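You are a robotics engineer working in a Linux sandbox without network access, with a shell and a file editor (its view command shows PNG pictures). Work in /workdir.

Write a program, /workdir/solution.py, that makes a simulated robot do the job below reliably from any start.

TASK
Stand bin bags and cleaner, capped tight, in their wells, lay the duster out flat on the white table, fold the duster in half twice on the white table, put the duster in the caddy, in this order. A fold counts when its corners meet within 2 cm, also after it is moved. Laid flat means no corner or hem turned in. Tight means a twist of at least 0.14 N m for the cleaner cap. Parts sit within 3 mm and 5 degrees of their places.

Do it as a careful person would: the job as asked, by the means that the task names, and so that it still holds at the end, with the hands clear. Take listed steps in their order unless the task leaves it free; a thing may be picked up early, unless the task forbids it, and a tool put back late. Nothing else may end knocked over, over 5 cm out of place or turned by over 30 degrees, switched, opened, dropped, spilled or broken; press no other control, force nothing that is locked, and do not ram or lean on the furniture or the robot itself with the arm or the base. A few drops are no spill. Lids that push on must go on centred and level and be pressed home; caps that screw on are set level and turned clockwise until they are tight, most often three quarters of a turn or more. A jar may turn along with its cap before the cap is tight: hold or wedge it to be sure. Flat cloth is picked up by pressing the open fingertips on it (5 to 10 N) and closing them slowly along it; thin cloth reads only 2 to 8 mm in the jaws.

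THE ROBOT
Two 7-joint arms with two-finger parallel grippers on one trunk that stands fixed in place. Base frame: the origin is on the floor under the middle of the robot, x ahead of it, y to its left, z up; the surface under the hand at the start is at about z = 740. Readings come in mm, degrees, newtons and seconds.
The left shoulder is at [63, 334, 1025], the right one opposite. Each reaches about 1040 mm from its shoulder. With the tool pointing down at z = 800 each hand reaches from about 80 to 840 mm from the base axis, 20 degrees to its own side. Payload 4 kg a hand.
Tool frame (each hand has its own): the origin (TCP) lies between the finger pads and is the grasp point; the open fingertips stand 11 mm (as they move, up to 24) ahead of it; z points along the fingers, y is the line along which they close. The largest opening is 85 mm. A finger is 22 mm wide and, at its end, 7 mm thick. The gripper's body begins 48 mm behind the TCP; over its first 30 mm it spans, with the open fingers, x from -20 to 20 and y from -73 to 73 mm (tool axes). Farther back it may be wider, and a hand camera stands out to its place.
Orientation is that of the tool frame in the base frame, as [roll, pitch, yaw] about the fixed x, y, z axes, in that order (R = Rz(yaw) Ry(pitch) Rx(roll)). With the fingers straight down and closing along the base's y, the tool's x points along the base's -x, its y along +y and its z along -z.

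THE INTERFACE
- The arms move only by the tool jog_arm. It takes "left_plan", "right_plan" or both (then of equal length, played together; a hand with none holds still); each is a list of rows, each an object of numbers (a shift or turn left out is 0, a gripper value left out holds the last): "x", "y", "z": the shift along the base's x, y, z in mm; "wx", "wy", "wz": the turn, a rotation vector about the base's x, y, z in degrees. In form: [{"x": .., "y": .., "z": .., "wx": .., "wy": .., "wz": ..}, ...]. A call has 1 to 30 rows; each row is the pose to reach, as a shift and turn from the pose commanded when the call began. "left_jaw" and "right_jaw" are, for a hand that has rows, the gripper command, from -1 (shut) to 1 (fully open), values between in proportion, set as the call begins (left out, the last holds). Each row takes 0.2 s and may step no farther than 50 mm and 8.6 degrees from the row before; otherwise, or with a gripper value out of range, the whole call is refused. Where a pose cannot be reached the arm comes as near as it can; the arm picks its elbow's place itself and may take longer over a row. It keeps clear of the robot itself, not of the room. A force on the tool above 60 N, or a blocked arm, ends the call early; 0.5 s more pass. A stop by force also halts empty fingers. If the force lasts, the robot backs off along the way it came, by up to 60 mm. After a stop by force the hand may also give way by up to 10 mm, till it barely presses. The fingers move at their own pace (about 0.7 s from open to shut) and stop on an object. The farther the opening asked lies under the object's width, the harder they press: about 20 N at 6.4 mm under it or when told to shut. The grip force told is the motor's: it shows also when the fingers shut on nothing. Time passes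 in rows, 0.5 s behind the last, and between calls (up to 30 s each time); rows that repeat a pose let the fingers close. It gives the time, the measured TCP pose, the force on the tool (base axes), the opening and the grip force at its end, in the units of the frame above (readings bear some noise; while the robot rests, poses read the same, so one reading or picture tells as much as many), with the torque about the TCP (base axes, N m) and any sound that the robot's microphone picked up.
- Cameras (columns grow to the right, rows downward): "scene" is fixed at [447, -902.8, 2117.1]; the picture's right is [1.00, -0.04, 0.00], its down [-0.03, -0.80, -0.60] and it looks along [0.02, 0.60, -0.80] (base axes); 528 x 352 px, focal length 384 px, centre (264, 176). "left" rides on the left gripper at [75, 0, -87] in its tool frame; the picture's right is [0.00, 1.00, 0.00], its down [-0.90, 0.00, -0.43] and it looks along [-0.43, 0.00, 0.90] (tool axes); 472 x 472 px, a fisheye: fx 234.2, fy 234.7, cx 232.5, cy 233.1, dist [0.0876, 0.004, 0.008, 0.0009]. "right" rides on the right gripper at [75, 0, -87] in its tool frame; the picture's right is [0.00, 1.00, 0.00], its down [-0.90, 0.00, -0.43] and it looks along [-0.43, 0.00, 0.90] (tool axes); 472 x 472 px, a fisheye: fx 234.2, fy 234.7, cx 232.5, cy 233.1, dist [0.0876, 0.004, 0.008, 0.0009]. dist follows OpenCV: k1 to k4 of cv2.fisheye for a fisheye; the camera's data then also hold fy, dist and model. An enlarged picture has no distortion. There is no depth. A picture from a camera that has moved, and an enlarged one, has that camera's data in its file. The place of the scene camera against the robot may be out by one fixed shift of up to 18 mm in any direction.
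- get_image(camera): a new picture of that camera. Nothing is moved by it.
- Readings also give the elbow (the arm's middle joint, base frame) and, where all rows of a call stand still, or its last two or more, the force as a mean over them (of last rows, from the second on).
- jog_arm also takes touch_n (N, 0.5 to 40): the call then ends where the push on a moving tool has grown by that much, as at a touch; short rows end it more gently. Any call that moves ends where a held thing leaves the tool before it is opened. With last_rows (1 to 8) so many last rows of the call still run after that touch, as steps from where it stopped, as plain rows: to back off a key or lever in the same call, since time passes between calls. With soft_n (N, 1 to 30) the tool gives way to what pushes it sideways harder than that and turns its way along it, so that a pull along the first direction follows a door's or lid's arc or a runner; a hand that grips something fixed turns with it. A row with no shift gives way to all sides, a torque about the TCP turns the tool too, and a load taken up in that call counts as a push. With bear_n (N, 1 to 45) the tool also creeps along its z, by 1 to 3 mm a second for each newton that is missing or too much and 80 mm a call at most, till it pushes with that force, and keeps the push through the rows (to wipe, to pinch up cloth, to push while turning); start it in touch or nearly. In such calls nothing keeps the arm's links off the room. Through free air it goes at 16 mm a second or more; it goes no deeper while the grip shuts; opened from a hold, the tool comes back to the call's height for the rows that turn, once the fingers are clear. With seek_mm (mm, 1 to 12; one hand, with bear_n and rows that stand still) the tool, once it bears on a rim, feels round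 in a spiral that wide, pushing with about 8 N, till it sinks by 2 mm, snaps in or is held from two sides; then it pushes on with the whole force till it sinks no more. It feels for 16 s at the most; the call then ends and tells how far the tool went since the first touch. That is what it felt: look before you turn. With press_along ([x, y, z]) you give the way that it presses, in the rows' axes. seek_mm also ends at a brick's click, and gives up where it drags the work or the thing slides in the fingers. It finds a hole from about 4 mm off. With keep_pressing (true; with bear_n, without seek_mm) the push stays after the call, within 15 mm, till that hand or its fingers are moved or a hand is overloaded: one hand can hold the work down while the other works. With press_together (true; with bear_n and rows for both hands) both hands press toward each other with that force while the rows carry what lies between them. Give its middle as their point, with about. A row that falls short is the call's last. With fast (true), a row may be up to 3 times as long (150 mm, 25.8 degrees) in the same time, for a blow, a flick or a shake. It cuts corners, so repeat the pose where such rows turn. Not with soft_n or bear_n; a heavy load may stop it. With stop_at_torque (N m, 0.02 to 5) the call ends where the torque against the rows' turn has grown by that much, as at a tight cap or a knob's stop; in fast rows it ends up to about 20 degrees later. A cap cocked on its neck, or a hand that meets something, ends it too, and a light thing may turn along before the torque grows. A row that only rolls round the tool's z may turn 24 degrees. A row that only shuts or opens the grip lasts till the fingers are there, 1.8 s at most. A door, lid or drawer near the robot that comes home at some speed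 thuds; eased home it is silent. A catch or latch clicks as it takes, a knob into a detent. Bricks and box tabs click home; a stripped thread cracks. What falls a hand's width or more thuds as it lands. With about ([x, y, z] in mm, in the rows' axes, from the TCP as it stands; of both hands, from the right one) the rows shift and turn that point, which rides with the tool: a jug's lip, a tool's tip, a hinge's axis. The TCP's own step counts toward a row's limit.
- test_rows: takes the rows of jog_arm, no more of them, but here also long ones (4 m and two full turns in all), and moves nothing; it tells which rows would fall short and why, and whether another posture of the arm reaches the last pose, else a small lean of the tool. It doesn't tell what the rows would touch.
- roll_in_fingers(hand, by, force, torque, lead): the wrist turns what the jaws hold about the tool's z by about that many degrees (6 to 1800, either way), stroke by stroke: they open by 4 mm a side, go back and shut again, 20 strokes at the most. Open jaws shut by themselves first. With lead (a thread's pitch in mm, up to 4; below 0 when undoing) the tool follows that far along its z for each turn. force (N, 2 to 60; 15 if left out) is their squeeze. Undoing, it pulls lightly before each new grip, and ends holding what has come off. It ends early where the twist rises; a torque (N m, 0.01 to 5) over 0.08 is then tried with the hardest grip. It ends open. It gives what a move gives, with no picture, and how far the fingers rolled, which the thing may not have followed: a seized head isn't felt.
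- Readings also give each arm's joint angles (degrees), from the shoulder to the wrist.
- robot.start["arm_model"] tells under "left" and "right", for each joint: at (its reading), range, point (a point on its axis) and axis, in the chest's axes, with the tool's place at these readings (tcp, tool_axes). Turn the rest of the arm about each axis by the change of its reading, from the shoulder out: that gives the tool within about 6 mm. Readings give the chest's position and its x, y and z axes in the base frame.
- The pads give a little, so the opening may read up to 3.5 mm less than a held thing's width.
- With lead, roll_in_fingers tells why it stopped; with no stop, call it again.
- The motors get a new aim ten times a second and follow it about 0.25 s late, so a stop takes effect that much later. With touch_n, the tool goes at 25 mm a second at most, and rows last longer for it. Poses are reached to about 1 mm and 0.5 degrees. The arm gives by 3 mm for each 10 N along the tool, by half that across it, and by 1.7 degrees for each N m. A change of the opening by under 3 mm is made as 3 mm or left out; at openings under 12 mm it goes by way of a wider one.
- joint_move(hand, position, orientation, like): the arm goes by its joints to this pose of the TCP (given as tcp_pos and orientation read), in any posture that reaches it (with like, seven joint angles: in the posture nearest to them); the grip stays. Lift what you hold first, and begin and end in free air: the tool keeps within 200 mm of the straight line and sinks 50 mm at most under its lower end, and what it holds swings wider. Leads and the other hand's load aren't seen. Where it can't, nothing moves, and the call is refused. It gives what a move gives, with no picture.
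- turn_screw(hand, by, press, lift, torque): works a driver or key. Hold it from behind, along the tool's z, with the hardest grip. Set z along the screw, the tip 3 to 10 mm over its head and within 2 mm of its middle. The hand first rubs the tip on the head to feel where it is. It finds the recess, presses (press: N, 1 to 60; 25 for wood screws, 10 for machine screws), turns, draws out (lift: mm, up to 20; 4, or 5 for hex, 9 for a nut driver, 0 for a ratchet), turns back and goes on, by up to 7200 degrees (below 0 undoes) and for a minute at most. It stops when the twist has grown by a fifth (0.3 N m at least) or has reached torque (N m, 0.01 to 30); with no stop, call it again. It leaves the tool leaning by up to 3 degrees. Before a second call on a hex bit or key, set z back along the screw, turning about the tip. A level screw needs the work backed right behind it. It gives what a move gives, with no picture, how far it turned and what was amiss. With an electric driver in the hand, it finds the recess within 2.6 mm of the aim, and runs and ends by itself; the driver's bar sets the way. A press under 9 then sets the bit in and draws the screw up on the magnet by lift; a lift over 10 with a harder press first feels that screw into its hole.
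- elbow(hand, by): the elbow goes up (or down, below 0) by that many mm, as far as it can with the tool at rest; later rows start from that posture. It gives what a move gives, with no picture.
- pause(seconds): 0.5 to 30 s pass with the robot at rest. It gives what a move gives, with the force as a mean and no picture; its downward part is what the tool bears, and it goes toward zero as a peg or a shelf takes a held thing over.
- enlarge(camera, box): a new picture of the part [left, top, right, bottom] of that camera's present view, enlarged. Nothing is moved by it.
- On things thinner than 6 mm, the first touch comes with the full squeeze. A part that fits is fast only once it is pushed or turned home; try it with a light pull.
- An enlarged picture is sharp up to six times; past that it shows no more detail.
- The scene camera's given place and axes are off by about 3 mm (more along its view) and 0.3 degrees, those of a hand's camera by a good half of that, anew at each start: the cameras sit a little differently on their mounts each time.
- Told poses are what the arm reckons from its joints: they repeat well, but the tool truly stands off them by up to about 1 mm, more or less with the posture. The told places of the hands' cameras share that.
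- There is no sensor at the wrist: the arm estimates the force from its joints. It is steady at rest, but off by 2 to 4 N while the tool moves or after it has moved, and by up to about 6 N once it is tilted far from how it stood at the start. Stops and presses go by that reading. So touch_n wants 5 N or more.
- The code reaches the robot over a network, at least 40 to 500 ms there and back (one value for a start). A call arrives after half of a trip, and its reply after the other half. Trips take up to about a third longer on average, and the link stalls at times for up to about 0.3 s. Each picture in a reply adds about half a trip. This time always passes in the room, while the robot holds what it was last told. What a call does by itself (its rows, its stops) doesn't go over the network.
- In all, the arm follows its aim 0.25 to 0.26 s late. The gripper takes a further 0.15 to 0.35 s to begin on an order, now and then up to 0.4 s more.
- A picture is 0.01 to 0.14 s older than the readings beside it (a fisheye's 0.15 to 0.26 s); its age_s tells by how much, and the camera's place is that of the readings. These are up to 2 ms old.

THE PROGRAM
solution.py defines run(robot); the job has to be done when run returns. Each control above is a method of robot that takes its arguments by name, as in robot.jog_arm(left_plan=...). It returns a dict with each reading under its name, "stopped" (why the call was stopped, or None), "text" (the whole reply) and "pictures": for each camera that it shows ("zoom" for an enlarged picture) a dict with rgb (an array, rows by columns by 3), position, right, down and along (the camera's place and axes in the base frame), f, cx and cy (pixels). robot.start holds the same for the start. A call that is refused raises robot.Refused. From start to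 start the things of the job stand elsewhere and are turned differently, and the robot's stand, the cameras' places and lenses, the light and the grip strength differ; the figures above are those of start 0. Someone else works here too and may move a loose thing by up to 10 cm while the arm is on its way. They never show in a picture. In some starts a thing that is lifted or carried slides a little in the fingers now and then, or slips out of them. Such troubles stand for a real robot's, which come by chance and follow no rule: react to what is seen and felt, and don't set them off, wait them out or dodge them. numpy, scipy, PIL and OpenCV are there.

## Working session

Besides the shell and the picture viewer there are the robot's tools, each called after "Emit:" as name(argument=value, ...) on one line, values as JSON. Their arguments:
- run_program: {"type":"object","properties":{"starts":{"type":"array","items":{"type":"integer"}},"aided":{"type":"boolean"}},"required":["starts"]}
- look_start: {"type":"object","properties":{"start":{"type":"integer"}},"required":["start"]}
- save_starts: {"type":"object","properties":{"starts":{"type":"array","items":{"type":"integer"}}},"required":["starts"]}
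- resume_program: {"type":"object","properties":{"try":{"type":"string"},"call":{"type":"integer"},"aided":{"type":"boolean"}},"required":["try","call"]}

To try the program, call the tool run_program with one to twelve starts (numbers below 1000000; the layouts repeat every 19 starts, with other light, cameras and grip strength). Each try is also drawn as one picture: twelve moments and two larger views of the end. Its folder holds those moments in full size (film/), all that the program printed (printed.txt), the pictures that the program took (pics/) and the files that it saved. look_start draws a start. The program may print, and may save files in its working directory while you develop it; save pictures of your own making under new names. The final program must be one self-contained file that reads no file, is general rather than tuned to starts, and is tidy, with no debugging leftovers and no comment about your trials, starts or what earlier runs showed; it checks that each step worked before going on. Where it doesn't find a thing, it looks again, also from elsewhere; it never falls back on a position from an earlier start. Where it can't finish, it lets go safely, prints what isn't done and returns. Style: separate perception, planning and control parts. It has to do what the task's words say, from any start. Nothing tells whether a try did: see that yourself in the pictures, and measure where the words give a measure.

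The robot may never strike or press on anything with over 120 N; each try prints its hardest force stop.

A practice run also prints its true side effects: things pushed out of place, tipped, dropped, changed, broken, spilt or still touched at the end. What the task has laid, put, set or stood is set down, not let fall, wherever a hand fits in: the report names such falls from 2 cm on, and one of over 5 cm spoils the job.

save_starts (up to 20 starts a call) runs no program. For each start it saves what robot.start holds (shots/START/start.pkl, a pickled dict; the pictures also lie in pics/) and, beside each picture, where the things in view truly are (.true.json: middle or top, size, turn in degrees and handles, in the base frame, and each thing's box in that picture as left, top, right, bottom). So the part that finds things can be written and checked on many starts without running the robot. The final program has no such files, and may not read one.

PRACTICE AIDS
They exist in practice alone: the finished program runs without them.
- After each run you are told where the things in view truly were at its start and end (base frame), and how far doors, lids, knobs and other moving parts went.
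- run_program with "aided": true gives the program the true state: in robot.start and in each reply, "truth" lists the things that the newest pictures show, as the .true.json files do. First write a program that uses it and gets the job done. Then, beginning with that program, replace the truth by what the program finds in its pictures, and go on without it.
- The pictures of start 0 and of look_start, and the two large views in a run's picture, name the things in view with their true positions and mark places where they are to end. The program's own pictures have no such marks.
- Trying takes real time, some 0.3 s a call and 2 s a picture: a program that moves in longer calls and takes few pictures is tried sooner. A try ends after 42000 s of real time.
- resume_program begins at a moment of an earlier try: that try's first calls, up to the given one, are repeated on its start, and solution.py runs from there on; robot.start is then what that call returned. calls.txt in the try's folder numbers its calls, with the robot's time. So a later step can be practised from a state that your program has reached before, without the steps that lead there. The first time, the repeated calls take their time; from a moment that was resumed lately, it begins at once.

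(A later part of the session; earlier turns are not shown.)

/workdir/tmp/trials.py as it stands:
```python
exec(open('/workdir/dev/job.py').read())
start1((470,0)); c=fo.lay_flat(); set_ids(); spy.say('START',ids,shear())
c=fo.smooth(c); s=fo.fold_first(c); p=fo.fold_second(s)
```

```bash
cd /workdir && cat src/e_planning.py src/g_control.py
```

```text
# ======================================================================
# Planning
# ======================================================================

SHOULDERS = {"left": vec(60, 330, 1025), "right": vec(60, -330, 1025)}
UPPER_ARM, FOREARM, WRIST_TO_TCP = 421.0, 314.0, 310.0
CAMERA_ON_TOOL = vec(75, 0, -87)


def other(hand):
    return HANDS[hand == "left"]


def outward(hand, point):
    return unit(np.asarray(point)[:2] - SHOULDERS[hand][:2])


def easy_yaw(hand, point):
    """The yaw at which the last wrist joint is in the middle of its range."""
    return 180 + heading(outward(hand, point))


def yaw_closing_along(hand, point, line, then_turn=0.0):
    """The yaw that shuts the fingers along `line` and leaves the wrist room for a later turn."""
    middle = easy_yaw(hand, point) - then_turn / 2
    return middle + wrap(heading(line) - 90 - middle, 180)


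def comfortable(hand, pose):
    """Whether the arm, elbow up, reaches the pose with its elbow and wrist clear of their ends."""
    along = pose.axes[:, 2]
    reach = pose.point - WRIST_TO_TCP * along - SHOULDERS[hand]
    span = norm(reach)
    if not 262 < span < 724:
        return False
    pitch = (math.atan2(reach[2], norm(reach[:2]))
             - math.acos((FOREARM ** 2 + span ** 2 - UPPER_ARM ** 2) / (2 * FOREARM * span)))
    forearm = np.append(unit(reach[:2]) * math.cos(pitch), math.sin(pitch))
    return forearm @ along > math.cos(math.radians(108))


def within_reach(hand, pose):
    """The pose, leaning as little as it must for the arm to reach it."""
    out = outward(hand, pose.point)
    near = norm(pose.point[:2] - SHOULDERS[hand][:2]) < 300 and pose.point[2] < 900
    for extra in range(80):
        leaning = replace(pose, lean=pose.lean + out * (-extra if near else extra))
        if comfortable(hand, leaning):
            return leaning
    return pose


def strain(hand, pose):
    """How much more than the pose asks the hand has to lean to get there."""
    reached = within_reach(hand, pose)
    return norm(reached.lean - pose.lean) if comfortable(hand, reached) else 90.0


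def tips_ahead(opening):
    return float(np.interp(opening, (20, 32, 45, 60, 70, 85), (24, 23.3, 22, 19, 16.5, 11)))


def tips_pose(hand, tips, yaw, lean=(0, 0), opening=0.0):
    """The pose that has the middle of the fingertips at `tips`."""
    pose = Pose(tips, yaw, vec(*lean))
    lean = within_reach(hand, pose.backed(tips_ahead(opening))).lean
    return replace(pose, lean=lean).backed(tips_ahead(opening))


def viewing_pose(hand, target, distance, yaw=180.0):
    """A pose whose camera sees `target` from `distance` above, well clear of the fingers."""
    pose = Pose(np.asarray(target, float), yaw)
    for _ in range(4):
        point = target - pose.axes @ (CAMERA_ON_TOOL + vec(0, 0, distance))
        pose = within_reach(hand, Pose(point, yaw, pose.lean * 0.5))
    return pose


def overhead_pose(hand, target, distance):
    """A viewing pose with the camera turned to the robot's side of the hand if the target is near the shoulder."""
    near = norm(target[:2] - SHOULDERS[hand][:2]) < 330
    return viewing_pose(hand, target, distance, easy_yaw(hand, target) + 140 if near else 180.0)


def rows_needed(start, end, step):
    return math.ceil(max(norm(end.point - start.point) / step, norm(turn_between(start.axes, end.axes)) / 8,
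                         abs(end.yaw - start.yaw) / 8, 0.1) - 1e-6)


def plan_rows(starts, goals, steps):
    """Poses, one list a hand and all equally long, that run through the goals in even steps."""
    rows = {hand: [pose] for hand, pose in starts.items()}

    def parts(ends, step):
        begins = {hand: rows[hand][-1] for hand in ends}
        count = max(rows_needed(begins[hand], end, step) for hand, end in ends.items())
        return [{hand: begins[hand].toward(end, (i + 1) / count) for hand, end in ends.items()} for i in range(count)]

    def reachable(poses):
        return {hand: within_reach(hand, pose) for hand, pose in poses.items()}

    for index, step in enumerate(steps):
        for part in parts(reachable({hand: way[min(index, len(way) - 1)] for hand, way in goals.items()}), step):
            for row in parts(reachable(part), 49):
                for hand, pose in row.items():
                    rows[hand].append(pose)
    return rows


@dataclass(frozen=True)
class Hold:
    """How a thing is held from above: how far its foot hangs below the TCP, and how wide it is there."""
    thing: Round
    hang: float
    width: float


HOLDS = {hold.thing: hold for hold in (Hold(ROLL, 98, 36), Hold(BOTTLE, 102, 50), Hold(CAP, 26, 34),
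                                       Hold(CAPPED, 150, 34))}


def side_hold(top):
    """The left hand's pose round a standing bottle, its camera uppermost and clear of the cap."""
    return Pose(at_height(top + vec(0, 3, 0), TABLE_Z + 40), 90.0, vec(0, -75))


def hand_outline(opening):
    """Points on the outside of the hand, in its tool frame."""
    half = opening / 2
    parts = [((-11, 11), (-half - 14, half + 14), (-24, 0)),
             ((-20, 20), (-half - 32, half + 32), (20, 50)),
             ((-20, 20), (-70, -35, 35, 70), (60, 90)),
             ((-55, 0, 50, 100), (-17, 17), (85, 120)),
             ((-40, 0, 40, 80), (-48, 0, 48), (145,))]
    return np.array([(x, y, -behind) for xs, ys, behinds in parts for x in xs for y in ys for behind in behinds])


def clearance(pose, opening, standing, caddy):
    """How near the hand comes to the caddy and to the things, given as {thing: middle of its top}."""
    points = pose.point + hand_outline(opening) @ pose.axes.T
    gaps = [np.hypot(caddy.gap(points), np.maximum(points[:, 2] - WELL_RIM_Z, 0))]
    for thing, top in standing.items():
        aside = np.linalg.norm(points[:, :2] - top[:2], axis=1) - thing.radius
        gaps.append(np.hypot(np.maximum(aside, 0), np.maximum(points[:, 2] - top[2] - 4, 0)))
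    return float(np.min(gaps))


def clearest_grasp(hand, point, opening, standing, caddy):
    """The upright pose at the point that keeps the hand clear with the least turn of the wrist."""
    poses = [Pose(point, 180.0 + turn) for turn in range(-135, 136, 15)]
    return max(poses, key=lambda pose: min(clearance(pose, opening, standing, caddy), 25)
               - abs(pose.yaw - easy_yaw(hand, point)) / 40)


def passing_height(start, end, load, standing, caddy):
    """The height at which the hand and its load clear everything on the straight way between two poses."""
    foot = [np.append(direction(angle) * load.thing.radius * share, load.hang)
            for angle in range(0, 360, 30) for share in (0.5, 1)]
    outline = np.vstack([hand_outline(load.width), foot])
    poses = [start.toward(end, share).at(0) for share in np.linspace(0, 1, 40)]
    parts = np.vstack([pose.point + outline @ pose.axes.T for pose in poses])
    under = np.where(caddy.gap(parts) < 15, WELL_RIM_Z, TABLE_Z)
    for thing, top in standing.items():
        near = np.linalg.norm(parts[:, :2] - top[:2], axis=1) < thing.radius + 25
        under[near] = np.maximum(under[near], top[2])
    return float((under - parts[:, 2]).max()) + 20


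def free_spot(wanted, table, caddy, standing, room):
    """The place on the table nearest to `wanted` with so much room round it."""
    spots = wanted + np.mgrid[-200:201:10, -200:201:10].reshape(2, -1).T
    free = table.holds(spots, 60) & (caddy.gap(spots) > 70)
    for top in standing.values():
        free &= np.linalg.norm(spots - top[:2], axis=1) > room
    return spots[np.argmin(np.linalg.norm(spots - wanted, axis=1) + 1e4 * ~free)]


# ======================================================================
# Control
# ======================================================================

FULLY_OPEN = 85.0
MOST_ROWS = 30


class Trouble(Exception):
    """A step did not work; the message says what was seen or felt."""


class Lost(Trouble):
    """A thing shows in none of the looks for it."""


class Rig:
    """The robot's two hands and their cameras, moved and aimed in the base frame."""

    def __init__(self, robot):
        self.robot = robot
        self.reading = dict(robot.start)
        self.lenses = {}
        self.gains = {}
        self.camera_error = {hand: np.zeros(3) for hand in HANDS}

    def call(self, name, **arguments):
        try:
            reply = getattr(self.robot, name)(**arguments)
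        except self.robot.Refused as refusal:
            raise Trouble(f"the robot refused {name} ({refusal})") from refusal
        self.reading.update(reply)
        return reply

    # Readings

    def point(self, hand):
        return vec(*self.reading[hand + "_tcp_pos"])

    def axes(self, hand):
        return Rotation.from_euler("xyz", self.reading[hand + "_orientation"], degrees=True).as_matrix()

    def pose(self, hand):
        last_joint = self.reading[hand + "_joint angles"][6] * (-1 if hand == "left" else 1)
        return Pose.from_axes(self.point(hand), self.axes(hand), easy_yaw(hand, self.point(hand)) + last_joint)

    def opening(self, hand):
        return self.reading[hand + "_opening"]

    def force(self, hand):
        return vec(*self.reading[hand + "_wrist_force"])

    def twist(self, hand):
        return self.reading[hand + "_ft_torque"][2]

    # Moves

    @staticmethod
    def _jaws(hands, opening):
        if opening is None:
            return {}
        return {hand + "_jaw": float(np.clip(2 * opening / FULLY_OPEN - 1, -1, 1)) for hand in hands}

    @staticmethod
    def _row(base, pose):
        values = (*(pose.point - base.point), *turn_between(base.axes, pose.axes))
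        return {key: round(float(value), 3) for key, value in zip(("x", "y", "z", "wx", "wy", "wz"), values)}

    def move(self, goals, step=45.0, opening=None, hold=0, **options):
        """Take each hand through its goals, `step` mm a row; tell whether nothing cut the move short."""
        goals = {hand: way if isinstance(way, list) else [way] for hand, way in goals.items()}
        legs = max(len(way) for way in goals.values())
        rows = plan_rows({hand: self.pose(hand) for hand in goals}, goals, np.broadcast_to(step, legs))
        rows = {hand: poses + poses[-1:] * hold for hand, poses in rows.items()}
        for first in range(0, max(map(len, rows.values())) - 1, MOST_ROWS):
            plans = {hand + "_plan": [self._row(poses[first], pose)
                                      for pose in poses[first + 1:first + 1 + MOST_ROWS]]
                     for hand, poses in rows.items()}
            reply = self.call("jog_arm", **plans, **self._jaws(goals, opening), **options)
            if reply["stopped"] or "out of reach" in reply["text"]:
                return False
        return True

    def insist(self, goals, **options):
        """Move, and go on if cloth that slides off the fingers has ended the call."""
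        return self.move(goals, **options) or self.move(goals, **options)

    def aim(self, hand, pose):
        """Go to the pose, and correct what is left of the arm's error."""
        pose = within_reach(hand, pose)
        for _ in range(3):
            self.move({hand: pose})
            if norm(self.point(hand) - pose.point) < 0.4 and norm(turn_between(self.axes(hand), pose.axes)) < 0.25:
                return

    def travel(self, hand, pose, height, **options):
        """Go to the pose by way of at least that height."""
        now = self.pose(hand)
        return self.move({hand: [now.at(max(now.point[2], height)), pose.at(max(pose.point[2], height)), pose]},
                         **options)

    def stay(self, hands, rows, opening=None, **options):
        plans = {hand + "_plan": [{"z": 0.0}] * rows for hand in hands}
        return self.call("jog_arm", **plans, **self._jaws(hands, opening), **options)

    def bear(self, hands, force):
        """Creep down till each hand presses with about that force."""
        for _ in range(4):
            self.stay(hands, 4, bear_n=force, press_along=[0, 0, -1])
            if all(self.force(hand)[2] > force - 3 for hand in hands):
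                return

    def roll(self, hand, angle, **options):
        """Turn the hand about the upright, anticlockwise seen from above."""
        steps = math.ceil(abs(angle) / (10 if options else 20))
        rows = [{"wz": angle * (step + 1) / steps} for step in range(steps)]
        return self.call("jog_arm", **{hand + "_plan": rows + rows[-1:]}, **options)

    def unwind(self, hand, pose):
        """Go to the pose: by the joints, with the elbow up and the wrist untwisted, or else straight."""
        side = -1 if hand == "left" else 1
        like = [side * heading(outward(hand, pose.point)), 20, 0, 85, 0, 75,
                side * (pose.yaw - easy_yaw(hand, pose.point))]
        orientation = Rotation.from_matrix(pose.axes).as_euler("xyz", degrees=True)
        try:
            self.call("joint_move", hand=hand, position=pose.point.tolist(), orientation=orientation.tolist(),
                      like=[float(angle) for angle in like])
        except Trouble:
            self.move({hand: pose})

    # Pictures

    def picture(self, hand):
        data = self.call("get_image", camera=hand)["pictures"][hand]
        to_tool = self.axes(hand).T
        self.lenses[hand] = (data, to_tool @ (data["position"] - self.point(hand)),
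                             {key: to_tool @ data[key] for key in ("right", "down", "along")})
        if hand not in self.gains:
            self.gains[hand] = colour_gains(data["rgb"])
        return self._camera(hand, data)

    def _camera(self, hand, data):
        return Camera({**data, "rgb": data["rgb"] * self.gains[hand],
                       "position": data["position"] - self.axes(hand) @ self.camera_error[hand]})

    def close_up(self, hand, centre, half):
        """An enlarged picture of the level square round `centre`; None if that is out of view."""
        if hand not in self.lenses:
            self.picture(hand)
        data, mount, axes = self.lenses[hand]
        tool = self.axes(hand)
        lens = Camera({**data, "position": self.point(hand) + tool @ mount,
                       **{key: tool @ axis for key, axis in axes.items()}})
        square = vec((1, 1, 0), (1, -1, 0), (-1, 1, 0), (-1, -1, 0), (1, 0, 0), (-1, 0, 0), (0, 1, 0), (0, -1, 0))
        pixels = lens.project(centre + square * np.append(np.broadcast_to(half, 2), 0))
        size = vec(*lens.rgb.shape[1::-1])
        low, high = np.clip(pixels.min(0), 20, size - 20), np.clip(pixels.max(0), 20, size - 20)
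        if (high - low).min() < 12:
            return None
        box = [int(low[0]), int(low[1]), math.ceil(high[0]), math.ceil(high[1])]
        return self.enlarged(hand, box)

    def enlarged(self, hand, box):
        if hand not in self.lenses:
            self.picture(hand)
        return self._camera(hand, self.call("enlarge", camera=hand, box=box)["pictures"]["zoom"])
```

```bash
cd /workdir && cat dev/job.py dev/exp6.py dev/devrig.py; cat dev/lastn.sh
```

```text
rig=Rig(spy)
ids=[0,1,2,3]
def set_ids():
    global ids
    o=order(truth()); ids=[o[1],o[2],o[3],o[0]]
def layers():
    C=truth()[ids]; return ' '.join(f'({c[0]-C[0,0]:.0f},{c[1]-C[0,1]:.0f},z{c[2]-740:.0f})' for c in C)+f' spread {spread(C)} top {spy.thing("duster")["top_z"]-740:.0f} c1 {C[0,:2].round()}'
def pairs():
    C=truth()[ids]; f=lambda a,b:f'({a[0]-b[0]:.0f},{a[1]-b[1]:.0f},z{a[2]-740:.0f})'
    return 'left '+f(C[2],C[3])+' right '+f(C[1],C[0])+f' c4 {C[3,:2].round()} c1 {C[0,:2].round()}'
def looked(a,v):
    save('look',v); return f'area {v.area/DUSTER_SIDE**2:.2f} runs {[round(run_length(r)) for r in v.hem_runs()]} corners {len(v.corners)}'
trace(ClothHands,'look',looked)
trace(ClothHands,'pinch',lambda a,r:{h:(p.pin.round().tolist(),round(heading(p.inward)),round(p.yaw),p.stack.layers,rig.opening(h)) for h,p in a[0].items()})
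trace(ClothHands,'carry'); trace(ClothHands,'release')
trace(Folding,'_spread',lambda a,r:f'span {a[0].span:.0f} side {a[0].side} turn {a[0].turn:.0f}'); trace(Folding,'_trail')
trace(ClothHands,'clamp',lambda a,r:(rig.opening('left'),pairs() if a[1]<70 else layers()))
trace(Folding,'inspect',lambda a,r:fmt(r)+' || '+(pairs() if a[0]==2 else layers()))
trace(Folding,'smooth',lambda a,r:shear())
def snap(name,cam='scene',box=None):
    p=spy.enlarge(camera=cam,box=box)['pictures']['zoom'] if box else spy.get_image(camera=cam)['pictures'][cam]
    spy.show(name,np.ascontiguousarray(p['rgb'][...,::-1]))
def scene_zoom(name,point,half=45):
    c=Camera(spy.get_image(camera='scene')['pictures']['scene']); u,v=c.project(point)
    snap(name,'scene',[int(u-half),int(v-half),int(u+half),int(v+half)])
def variant(options):
    import fcntl
    with open('/workdir/tmp/counter','r+') as f:
        fcntl.flock(f,fcntl.LOCK_EX); n=int(f.read() or 0); f.seek(0); f.write(str(n+1)); f.truncate()
    o=options[n%len(options)]; spy.say('VARIANT',o); return o
def rigid():
    for h in HANDS: rig.unwind(h,REST[h])
    sc.locate_table(); sc.locate_caddy(); sc.calibrate_camera(); sc.survey([ROLL,BOTTLE,CAP])
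    st=Stowing(rig,sc); st.persist(st.stand_in_well,ROLL,SMALL_WELL); st.persist(st.cap_cleaner); st.persist(st.stand_in_well,CAPPED,LARGE_WELL)
    spy.say('RIGID',sc.table,sc.caddy,rig.camera_error)
def fmt(f): return f'FL {f.corner(1,1).round()} FR {f.corner(1,-1).round()} skew {f.skew:.1f} size {f.size.round()} area {f.view.area/DUSTER_SIDE**2:.3f}'
sc=Scene(rig)
def start1(centre):
    global fo,hands,ids
    sc.table=Table(vec(250,-662),vec(830,538)); sc.caddy=Caddy(vec(521,-371),vec(0,1))
    fo=Folding(rig,sc); hands=fo.hands; hands.centre=vec(*centre); rig.stay(['left'],1); ids=[1,2,3,0]
def true_flat():
    C=truth()[:,:2]; m=C.mean(0); return np.array([min(C,key=lambda c:abs(wrap(heading(c-m)-a))) for a in (-135,-45,45,135)])
def profile(name,target,half=95):
    hands.rest('left'); t=at_height(target,TABLE_Z+18)
    eye=t+vec(-150,0,105); pose=Pose(eye,90,vec(0,25)); pose=replace(pose,point=eye-pose.axes@CAMERA_ON_TOOL)
    pose=Pose(eye,180,vec(-5,20)); pose=replace(pose,point=eye-pose.axes@CAMERA_ON_TOOL)
    pose=Pose(eye+vec(0,0,25),360,vec(0,10)); pose=replace(pose,point=pose.point-pose.axes@CAMERA_ON_TOOL)
    rig.travel('right',pose,900,opening=85,hold=2); c=rig.close_up('right',t,(60,half))
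    v,u=np.mgrid[-55:30:0.25,-half:half:0.25]; P=t+u[...,None]*vec(0,-1,0)+v[...,None]*vec(0,0,-1); px=c.project(P).astype(np.float32)
    im=cv2.remap(np.clip(c.rgb*1.8,0,255).astype(np.uint8)[...,::-1],px[...,0],px[...,1],cv2.INTER_CUBIC); spy.show(name,im); hands.rest('right')
def shear():
    c=true_flat(); d=unit(c[2]+c[3]-c[0]-c[1]); return f'pred a {(c[3]-c[2])@d:.0f} b {(c[0]-c[1])@d:.0f} diag {norm(c[2]-c[0]):.0f} {norm(c[3]-c[1]):.0f} sides {[round(norm(c[i]-c[i-1])) for i in range(4)]} top {spy.thing("duster")["top_z"]-740:.0f}'
from devrig import *
S=load_src(); globals().update({k:v for k,v in S.__dict__.items() if not k.startswith('__')})
TRIALS=open('/workdir/tmp/trials.py').read()
def camd(c):
    return dict(rgb=np.clip(c.rgb,0,255).astype(np.uint8),position=c.position,right=c.axes[0],down=c.axes[1],along=c.axes[2],f=c.focal[0],fy=c.focal[1],cx=c.centre[0],cy=c.centre[1],dist=c.dist,model='fisheye' if c.dist is not None else 'pin')
def order(C):
    m=C[:,:2].mean(0); a=[wrap(heading(c[:2]-m)) for c in C]
    return [int(np.argmin([abs(wrap(x-t)) for x in a])) for t in (135,-135,-45,45)]  # near-left, near-right, far-right, far-left
def run(robot):
    spy=Spy(robot); S.print=spy.say
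    def truth():
        d=spy.thing('duster'); return np.array(d['own_corners']) if d else np.zeros((4,3))
    def spread(C): return round(max(norm(a[:2]-b[:2]) for a in C for b in C))
    init=S.ClothView.__init__
    def spied(self,cameras,centre,half,z,step):
        init(self,cameras,centre,half,z,step); self.args=(cameras,centre,half,z,step)
    S.ClothView.__init__=spied
    def save(name,v,corners=True):
        c,*r=v.args; spy.keep(name,([camd(x) for x in c],*r))
        im=draw(v,v.corners if corners else (),truth() if spy.thing('duster') else (),gain=1.2); cv2.putText(im,f'{spy.no} c{spy.n} {name}',(4,14),0,0.5,(0,255,255),1); spy.show(name,im)
    def trace(cls,name,show=None):
        f=getattr(cls,name)
        def g(self,*a,**k):
            try: r=f(self,*a,**k)
            except S.Trouble as e:
                spy.say(name,'RAISED',e); raise
            spy.say(name,show(a,r) if show else spy.duster()); return r
        setattr(cls,name,g)
    try:
        exec(TRIALS,{**globals(),**locals()})
    except Exception: spy.say(traceback.format_exc())
"""development only: logging wrapper"""
import os,re,time,pickle,sys,traceback,json
sys.path.insert(0,'/workdir/dev')
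from viz import *
class Spy:
    def __init__(s,robot):
        s._r=robot; s.start=robot.start; s.Refused=robot.Refused; s.n=0; s.t0=time.time(); s.truth=robot.start.get('truth',[]); s.f=open('log.txt','w'); s.t=robot.start.get('t',0)
        s.no=int(re.search(r'start(\d+)',os.getcwd()).group(1)); s.pics=[]
    def say(s,*a):
        print(f'[{s.n} t={s.t:.0f} r={time.time()-s.t0:.0f}]',*a,file=s.f,flush=True)
    def thing(s,name,key=None):
        L=[t for t in s.truth if t['name']==name and (key is None or key in t)]; return L[-1] if L else None
    def duster(s):
        d=s.thing('duster'); return (str([[int(a) for a in c] for c in d['own_corners']]).replace(' ','')+f" open={d['lies_open']} top={d['top_z']:.0f}") if d else ''
    def __getattr__(s,name):
        def call(**k):
            s.n+=1
            try: r=getattr(s._r,name)(**k)
            except s.Refused as e:
                s.say('REFUSED',name,e); raise
            if r.get('truth'):
                new=r['truth']; names={t['name'] for t in new}; s.truth=[t for t in s.truth if t['name'] not in names]+new
            if 't' in r:
                s.t=r['t']; hs=[h for h in ('left','right') if h+'_plan' in k or k.get('hand')==h] or ['left','right']
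                o=f"{name} "+' '.join(f'{a}={round(v,2) if isinstance(v,float) else v}' for a,v in k.items() if not a.endswith('_plan') and a not in('position','orientation','like'))
                for h in hs: o+=f" |{h[0]} n={len(k.get(h+'_plan',[]))} p={r[h+'_tcp_pos']} f={r[h+'_wrist_force']} tz={r[h+'_ft_torque'][2]} o={r[h+'_opening']} g={r[h+'_grip_force']} j={[round(a) for a in r[h+'_joint angles']]}".replace(', ',',')
                extra=[l for l in r['text'].split('\n') if not l.startswith(('left_','right_','t:','chest','left joints','right joints'))]
                if extra: o+=' !! '+' | '.join(extra)
                print(f'    c{s.n} t={s.t:.1f}',o,'#',s.duster(),file=s.f,flush=True)
            for c,p in r.get('pictures',{}).items():
                s.pics.append((s.n,k.get('camera'),[float(a) for a in p['position']],float(p['f']),float(p['cx']),s.truth))
            return r
        return call
    def keep(s,name,obj):
        pickle.dump(dict(obj=obj,truth=s.truth,call=s.n),open(f'k{s.n:03d}_{name}.pkl','wb'))
    def show(s,name,im): cv2.imwrite(f'v{s.n:03d}_{name}.png',im)
cd /workdir; ds=$(ls -d runs/* | tail -${1:-1})
for d in $ds; do echo "== $d"; grep -v '^    c' $d/log.txt | grep -v -E "\] (look|carry|release|leans)|^  |^$|^The above" | cut -c1-${2:-200}; grep '!!' $d/log.txt | sed 's/|.*!!/!!/' | cut -c1-200; done
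python3 - $ds <<'PY'
import sys,glob,cv2,numpy as np
rows=[]
for d in sys.argv[1:]:
    ims=[cv2.imread(f) for f in sorted(glob.glob(d+'/v*.png'))]
    ims=[cv2.resize(i,None,fx=330/i.shape[0],fy=330/i.shape[0],interpolation=cv2.INTER_AREA) for i in ims]
    row=[]
    for i in ims:
        if sum(j.shape[1] for j in row)+i.shape[1]>1700: rows.append(np.hstack(row)); row=[]
        row.append(i)
    if row: rows.append(np.hstack(row))
if not rows: cv2.imwrite("tmp/a.png",np.zeros((20,20,3),np.uint8))
if rows:
    W=max(r.shape[1] for r in rows); cv2.imwrite('tmp/a.png',np.vstack([cv2.copyMakeBorder(r,0,0,0,W-r.shape[1],0) for r in rows]))
PY
```

```bash
cd /workdir && cat src/h_things.py
```

```text
# ----------------------------------------------------------------------
# Looking round
# ----------------------------------------------------------------------

CLEAR_Z = 960.0
REST = {"left": Pose(vec(400, 540, 1050), 200.0), "right": Pose(vec(430, -400, 1050), 180.0)}


class Scene:
    """What has been seen on the table, and the looks that find it."""

    def __init__(self, rig):
        self.rig = rig
        self.table = None
        self.caddy = None
        self.standing = {}
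        self.lying = {}
        self.load = None

    def without(self, *things):
        return {thing: top for thing, top in self.standing.items() if thing not in things}

    def go(self, pose, opening=None):
        """Take the right hand to the pose over whatever stands in the way, and check its load."""
        if not self.load:
            self.rig.travel("right", pose, CLEAR_Z, opening=opening, hold=1)
            return
        height = passing_height(self.rig.pose("right"), pose, self.load, self.standing, self.caddy)
        self.rig.travel("right", pose, height, step=30, hold=1)
        self.check_load()

    def check_load(self):
        if self.rig.opening("right") < self.load.width - 6:
            thing, self.load = self.load.thing, None
            self.rig.stay(["right"], 2, opening=self.rig.opening("right") + 10)
            raise Trouble(f"the {thing.name} is not between the fingers")

    def look_from(self, target, distance, yaw=180.0):
        if self.load:
            distance = max(distance, WELL_RIM_Z + 20 + self.load.hang - CAMERA_ON_TOOL[2] - target[2])
        self.go(viewing_pose("right", target, distance, yaw), opening=FULLY_OPEN)

    def locate_table(self):
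        for place in ((430, 300), (370, 420), (470, 500), (330, 340)):
            self.rig.move({"left": Pose(vec(*place, 1050), 180.0)}, hold=1)
            self.table = find_table(self.rig.picture("left"))
            if self.table:
                self.rig.move({"left": REST["left"]})
                return
        raise Trouble("the white table's edges were not found")

    def locate_caddy(self):
        """Find the caddy from above its middle, where its rim is its outline."""
        spots = [self.table.low + spot for spot in vec((290, 300), (290, 550), (400, 200), (150, 350))]
        middle = self.caddy.middle if self.caddy else spots.pop(0)
        for _ in range(8):
            target = at_height(middle, CADDY_RIM_Z)
            self.look_from(target, 305)
            outline = blue_patch([self.rig.picture("right"), self.rig.close_up("right", target, (135, 175))],
                                 self.table)
            if outline is None:
                if not spots:
                    break
                middle = spots.pop(0)
                continue
            caddy, middle = fit_caddy(outline), (outline.min(0) + outline.max(0)) / 2
            if caddy and norm(caddy.middle - target[:2]) < 70:
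                self.caddy = caddy
                return
        raise Trouble("the caddy was not found")

    def top_of(self, thing, near, yaw=180.0, reach=25.0):
        """The middle of the thing's top, seen from straight above; None if it is not near there."""
        for look in range(4):
            self.look_from(near, 175, yaw)
            camera = self.rig.close_up("right", near, reach + thing.radius)
            top, clearness = find_rims(camera, thing, near, reach)
            if clearness > 0.5 and norm(top - near) < 5:
                return top
            if clearness > 0.35 and norm(top - near) >= 5:
                near, reach = top, 12.0
            elif look == 0 or clearness > 0.35:
                yaw += 40 if yaw < 200 else -40
            else:
                break
        return None

    def locate_well(self, well):
        """The well's rim, seen with the hand over the tray."""
        for _ in range(3):
            near = at_height(self.caddy.place(*WELL_PLACES[well]), WELL_RIM_Z)
            top = self.top_of(well, near, heading(self.caddy.to_tray), reach=10.0)
            if top is not None:
                return top
            self.locate_caddy()
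        raise Trouble(f"the {well.name} was not found")

    def calibrate_camera(self):
        """Measure how far the right camera's view is off, by seeing one well from two sides."""
        first = self.locate_well(SMALL_WELL)
        first_axes = self.rig.axes("right")
        second = self.top_of(SMALL_WELL, first, self.rig.pose("right").yaw + 170, reach=8.0)
        if second is not None:
            error = np.linalg.solve((first_axes - self.rig.axes("right"))[:2, :2], (first - second)[:2])
            if norm(error) < 6:
                self.rig.camera_error["right"] += np.append(error, 0)

    def side_views(self, depth, places):
        """Slanting views to both sides from each place along the table, `depth` in from its near edge."""
        views = []
        for along in places:
            self.look_from(at_height(self.table.low + vec(depth, along), TABLE_Z), 320)
            views += [SideView(self.rig.enlarged("right", box), self.table)
                      for box in ([25, 30, 255, 260], [215, 30, 445, 260])]
        return views

    def survey(self, things):
        """Find the things, standing or lying, looking from more places while one is missing."""
        self.standing = self.without(*things)
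        self.lying = {}
        area = self.table.low, self.table.low + vec(520, 820)
        views = []
        for depth, places in ((170, (80, 250, 420, 590)), (330, (650, 450, 250, 80)), (90, (160, 340, 520, 720))):
            views += self.side_views(depth, places)
            things = [thing for thing in things if not self._stands(thing, likely_places(views, thing, *area))
                      and not self._lies(thing, likely_places(views[-8:], thing, *area,
                                                              level_axes(range(0, 360, 15)), step=6.0))]
            if not things:
                return
        raise Lost(f"the {things[0].name} was not found on the table")

    def _stands(self, thing, places):
        for match, middle, _ in places[:3]:
            top = self.top_of(thing, at_height(middle, TABLE_Z + thing.height)) if match > 0.3 else None
            if top is not None:
                self.standing[thing] = top
                return True
        return False

    def _lies(self, thing, places):
        return any(match > 0.25 and self.sees_lying(thing, middle) for match, middle, _ in places[:3])

    def sees_lying(self, thing, near):
        """Whether the thing, seen from straight above, lies on its side near there."""
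        for _ in range(3):
            self.look_from(near, 260)
            views = [SideView(self.rig.close_up("right", near, 120), self.table)]
            _, middle, axis = likely_places(views, thing, near - 50, near + 50, level_axes(range(0, 360, 10)))[0]
            places = likely_places(views, thing, middle - 8, middle + 8,
                                   level_axes(heading(axis) + np.arange(-24, 25, 2)), step=1.0)
            places = [place for place in places if place[0] > max(places[0][0] - 0.04, 0.5)]
            if not places:
                return False
            middle, axis = (np.mean([place[part] for place in places], axis=0) for part in (1, 2))
            if norm(middle - near) < 20:
                self.lying[thing] = middle, unit(axis)
                return True
            near = middle
        return False

    def locate(self, thing):
        """The thing's top as it stands now, searched for anew if it has moved; None if it lies on its side."""
        top = self.top_of(thing, self.standing[thing]) if thing in self.standing else None
        if top is not None:
            self.standing[thing] = top
        elif not (thing in self.lying and self.sees_lying(thing, self.lying[thing][0])):
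            self.survey([thing])
        return self.standing.get(thing)


# ----------------------------------------------------------------------
# Bin bags and cleaner
# ----------------------------------------------------------------------

class Stowing:
    """Stands the bin bags and the cleaner, capped tight, in their wells."""

    LEAST_TWIST = 0.22

    def __init__(self, rig, scene):
        self.rig, self.scene = rig, scene

    def persist(self, step, *arguments, tries=5):
        """Do the step, and begin it anew with empty hands as long as it meets trouble."""
        for left in reversed(range(tries)):
            try:
                return step(*arguments)
            except Trouble as trouble:
                print(f"Trouble: {trouble}.")
                self.free_hands()
                if not left or isinstance(trouble, Lost):
                    raise

    def free_hands(self):
        if self.scene.load:
            try:
                self.set_on_table(self.rig.point("right")[:2])
            except Trouble as trouble:
                print(f"Trouble: {trouble}.")
        self.let_go_of_bottle()
        self.scene.go(self.rig.pose("right").at(CLEAR_Z))

    # Picking and placing

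    def pick(self, thing):
        rig, scene, hold = self.rig, self.scene, HOLDS[thing]
        top = self.upright_top(thing)
        opening = hold.width + 26
        pose = clearest_grasp("right", top + vec(0, 0, hold.hang - thing.height), opening, scene.without(thing),
                              scene.caddy)
        scene.go(pose.at(top[2] + 35), opening)
        rig.aim("right", pose.at(top[2] + 35))
        if not rig.move({"right": pose}, touch_n=10):
            raise Trouble(f"the fingers met something on their way round the {thing.name}")
        if not self.closes_on(hold.width):
            raise Trouble(f"the fingers did not close on the {thing.name}")
        scene.load = hold
        del scene.standing[thing]

    def closes_on(self, width):
        """Shut the right hand; if it holds nothing that wide, open it again and say so."""
        self.rig.stay(["right"], 3, opening=0)
        if abs(self.rig.opening("right") - width + 1) < 4:
            return True
        self.rig.stay(["right"], 2, opening=width + 24)
        return False

    def lower(self, place, rim_z, floor_z):
        """Lower the load past `rim_z` till it stands on `floor_z`; tell whether it got over halfway."""
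        rig, hang = self.rig, self.scene.load.hang
        above = Pose(at_height(place, rim_z + hang + 14), rig.pose("right").yaw)
        self.scene.go(above)
        rig.aim("right", above)
        for seek in (rim_z > floor_z, False):
            rig.move({"right": rig.pose("right").at(floor_z + hang + 1)}, touch_n=7, step=3)
            self.scene.check_load()
            rig.stay(["right"], 3, bear_n=6)
            if rig.point("right")[2] - hang < max((rim_z + floor_z) / 2, TABLE_Z + 12):
                return True
            if seek:
                rig.stay(["right"], 2, bear_n=10, seek_mm=6)
        return False

    def let_go(self, floor_z):
        rig, scene = self.rig, self.scene
        hold, scene.load = scene.load, None
        scene.standing[hold.thing] = at_height(rig.point("right"), floor_z + hold.thing.height)
        rig.stay(["right"], 2, opening=hold.width + 22)
        rig.move({"right": rig.pose("right").at(CLEAR_Z)}, step=30)

    def set_on_table(self, wanted, room=100):
        scene = self.scene
        for _ in range(3):
            spot = free_spot(wanted, scene.table, scene.caddy, scene.standing, room)
            if self.lower(spot, TABLE_Z, TABLE_Z):
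                break
            wanted = spot + vec(60, 40)
        self.let_go(TABLE_Z)

    def stand_in_well(self, thing, well):
        scene = self.scene
        self.pick(thing)
        rim = scene.locate_well(well)
        if not self.lower(rim, WELL_RIM_Z, CADDY_FLOOR_Z):
            raise Trouble(f"the {thing.name} did not go down into the {well.name}")
        self.let_go(CADDY_FLOOR_Z)
        top = scene.top_of(thing, scene.standing[thing], reach=12.0)
        scene.locate_caddy()
        if top is None or norm(top[:2] - scene.caddy.place(*WELL_PLACES[well])) > 10:
            raise Trouble(f"the {thing.name} is not seen upright in the {well.name}")

    # Things that have slipped and fallen over

    def upright_top(self, thing):
        """The thing's top, once it stands the right way up."""
        scene = self.scene
        for _ in range(5):
            top = scene.locate(thing)
            if top is None:
                self.stand_up(thing)
            elif thing is CAP and shows_hollow(self.rig.close_up("right", top, 25), top):
                self.turn_cap_over(top)
            else:
                return top
        raise Trouble(f"the {thing.name} could not be stood up")

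    def work_site(self, *things):
        """A free spot beside the caddy that both hands reach."""
        scene = self.scene
        wanted = vec(max(scene.table.low[0] + 90, 400), scene.caddy.middle[1] + 240)
        return free_spot(wanted, scene.table, scene.caddy, scene.without(*things), 140)

    def stand_up(self, thing):
        rig, scene = self.rig, self.scene
        site = self.work_site(thing) + vec(20, 60)
        self.shift_fallen(thing, *scene.lying.pop(thing), site)
        if not scene.sees_lying(thing, at_height(site, TABLE_Z + thing.radius)):
            raise Trouble(f"the {thing.name} is not where it was laid")
        middle, axis = scene.lying.pop(thing)
        if thing in (BOTTLE, CAPPED):
            label = middle + axis * (np.mean(thing.marked) - thing.height / 2)
            self.straddle(at_height(label - axis * 52, TABLE_Z + 27), axis, 2 * thing.radius)
            if self.closes_on(2 * thing.radius):
                rig.stay(["right"], 2, opening=2 * thing.radius + 24)
            else:
                middle, axis = 2 * label - middle, -axis
        grip_height = min(92.0, 0.76 * thing.height)
        self.tip(thing, middle + axis * (grip_height - thing.height / 2), axis, grip_height)
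        scene.standing[thing] = at_height(middle + axis * (grip_height - thing.height / 2), TABLE_Z + thing.height)

    def turn_cap_over(self, top):
        site = self.work_site(CAP) + vec(20, 60)
        del self.scene.standing[CAP]
        self.shift_fallen(CAP, top, vec(0, 1, 0), site)
        self.tip(CAP, at_height(site, top[2] - 5), vec(0, -1, 0), CAP.radius)
        self.tip(CAP, at_height(site, TABLE_Z + CAP.radius), vec(0, -1, 0), CAP.height - 5)
        self.scene.standing[CAP] = at_height(site, top[2])

    def straddle(self, point, axis, width, then_turn=0.0):
        """Bring the open fingers down on both sides of something that runs along `axis`."""
        pose = Pose(point, yaw_closing_along("right", point, vec(-axis[1], axis[0]), then_turn))
        self.scene.go(pose.shifted(z=60), width + 24)
        self.rig.move({"right": pose}, touch_n=12)

    def shift_fallen(self, thing, middle, axis, site):
        """Lay the thing along y on the site, where the hand can lean over it from either end."""
        rig, scene = self.rig, self.scene
        turn, width = wrap(90 - heading(axis), 180), 2 * thing.radius
        for aside in (0, 16, -16):
            self.straddle(at_height(middle + vec(-axis[1], axis[0], 0) * aside, TABLE_Z + 27), axis, width, turn)
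            if self.closes_on(width):
                break
        else:
            raise Trouble(f"the fingers did not close on the fallen {thing.name}")
        scene.load = Hold(replace(thing, radius=thing.height / 2 + 10), 31, width)
        scene.go(Pose(at_height(site, TABLE_Z + 50), rig.pose("right").yaw + turn))
        scene.load = None
        self.put_down(TABLE_Z + 24, width)

    def tip(self, thing, point, axis, rest_height):
        """Turn the thing a quarter, so that the end toward `axis` comes up and `point` rests that high."""
        rig, width = self.rig, 2 * thing.radius
        yaw = yaw_closing_along("right", point, vec(-axis[1], axis[0]))
        before = Pose(point, yaw, -45 * axis[:2]).backed(12)
        after = Pose(at_height(point, TABLE_Z + rest_height + 25), yaw, 45 * axis[:2]).backed(12)
        self.scene.go(before.backed(55), width + 24)
        rig.move({"right": before}, touch_n=12)
        if not self.closes_on(width):
            raise Trouble(f"the fingers did not close on the fallen {thing.name}")
        rig.move({"right": [before.at(after.point[2]), after]}, step=25, hold=1)
        self.put_down(after.point[2] - 28, width)

    def put_down(self, lowest, width):
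        rig = self.rig
        rig.move({"right": rig.pose("right").at(lowest)}, touch_n=6, step=3)
        rig.stay(["right"], 2, opening=width + 24)
        clear = rig.pose("right").backed(55)
        rig.move({"right": [clear, clear.at(CLEAR_Z)]}, step=[15, 45])

    # The cap

    def cap_cleaner(self):
        """Stand the bottle where both hands reach it, hold it, set the cap on and turn it tight."""
        scene = self.scene
        if CAPPED not in scene.standing:
            site = self.work_site(BOTTLE)
            if BOTTLE not in scene.standing or norm(scene.standing[BOTTLE][:2] - site) > 30:
                self.pick(BOTTLE)
                self.set_on_table(site, 140)
            self.pick(CAP)
            self.hold_bottle(BOTTLE)
            self.set_cap_on()
        else:
            self.hold_bottle(CAPPED)
        self.tighten_cap()
        self.let_go_of_bottle()

    def hold_bottle(self, bottle):
        rig, scene = self.rig, self.scene

        def seen():
            top = scene.top_of(bottle, scene.standing[bottle])
            if top is None:
                del scene.standing[bottle]
                raise Trouble("the bottle is not where it was set down")
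            scene.standing[bottle] = top
            return side_hold(top)

        hold = seen()
        rig.move({"left": [Pose(at_height(hold.point + vec(0, 260, 0), CLEAR_Z), hold.yaw, hold.lean * 0.7),
                           hold.backed(75).shifted(z=60), hold.backed(75)]}, opening=FULLY_OPEN)
        hold = seen()
        rig.aim("left", hold.backed(70))
        if not rig.move({"left": hold}, touch_n=10):
            raise Trouble("the left hand met something on its way round the bottle")
        rig.stay(["left"], 3, opening=0)
        if abs(rig.opening("left") - 2 * bottle.radius + 2) > 4:
            raise Trouble("the left hand did not close on the bottle")
        seen()

    def let_go_of_bottle(self):
        rig = self.rig
        pose = rig.pose("left")
        if norm(pose.lean) > 45:
            rig.stay(["left"], 2, opening=FULLY_OPEN)
            rig.move({"left": [pose.backed(75), pose.backed(75).shifted(y=60, z=120), REST["left"]]},
                     step=[20, 45, 45])

    def set_cap_on(self):
        rig, scene = self.rig, self.scene
        neck = scene.standing[BOTTLE]
        if not self.lower(neck, neck[2], neck[2] - 9):
            raise Trouble("the cap did not go down over the neck")
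        rig.stay(["right"], 2, opening=50)
        scene.load = None
        del scene.standing[BOTTLE]
        scene.standing[CAPPED] = at_height(neck, TABLE_Z + CAPPED.height)

    def tighten_cap(self):
        """Turn the cap stroke by stroke till, twice running, it bears a twist well over the one asked for."""
        rig = self.rig
        top = self.scene.standing[CAPPED]
        grip = Pose(top + vec(0, 0, 8), easy_yaw("right", top) + 80)
        firm = 0
        for _ in range(12):
            if norm((rig.point("right") - top)[:2]) > 5:
                self.scene.go(grip.shifted(z=35), 56)
            rig.move({"right": grip}, opening=50)
            rig.aim("right", grip)
            rig.stay(["right"], 2, opening=0)
            if abs(rig.opening("right") - 2 * CAP.radius) > 3:
                raise Trouble("the fingers did not close on the cap")
            rig.stay(["right"], 3, bear_n=8)
            start = rig.point("right")[2]
            rig.roll("right", -30 if firm else -160, bear_n=8, stop_at_torque=0.45)
            sunk = start - rig.point("right")[2]
            rig.roll("right", -8)
            borne = rig.twist("right") - rig.twist("left")
            rig.stay(["right"], 2, opening=50)
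            twist = (borne - rig.twist("right") + rig.twist("left")) / 2
            print(f"Cap stroke: sank {sunk:.1f} mm, twist {twist:.2f} N m.")
            firm = firm + 1 if twist > self.LEAST_TWIST else 0
            grip = grip.shifted(z=-min(max(sunk, 0), 1.5))
            if firm == 2:
                rig.move({"right": rig.pose("right").at(CLEAR_Z)}, step=30)
                return
        raise Trouble("the cap did not get tight")
```

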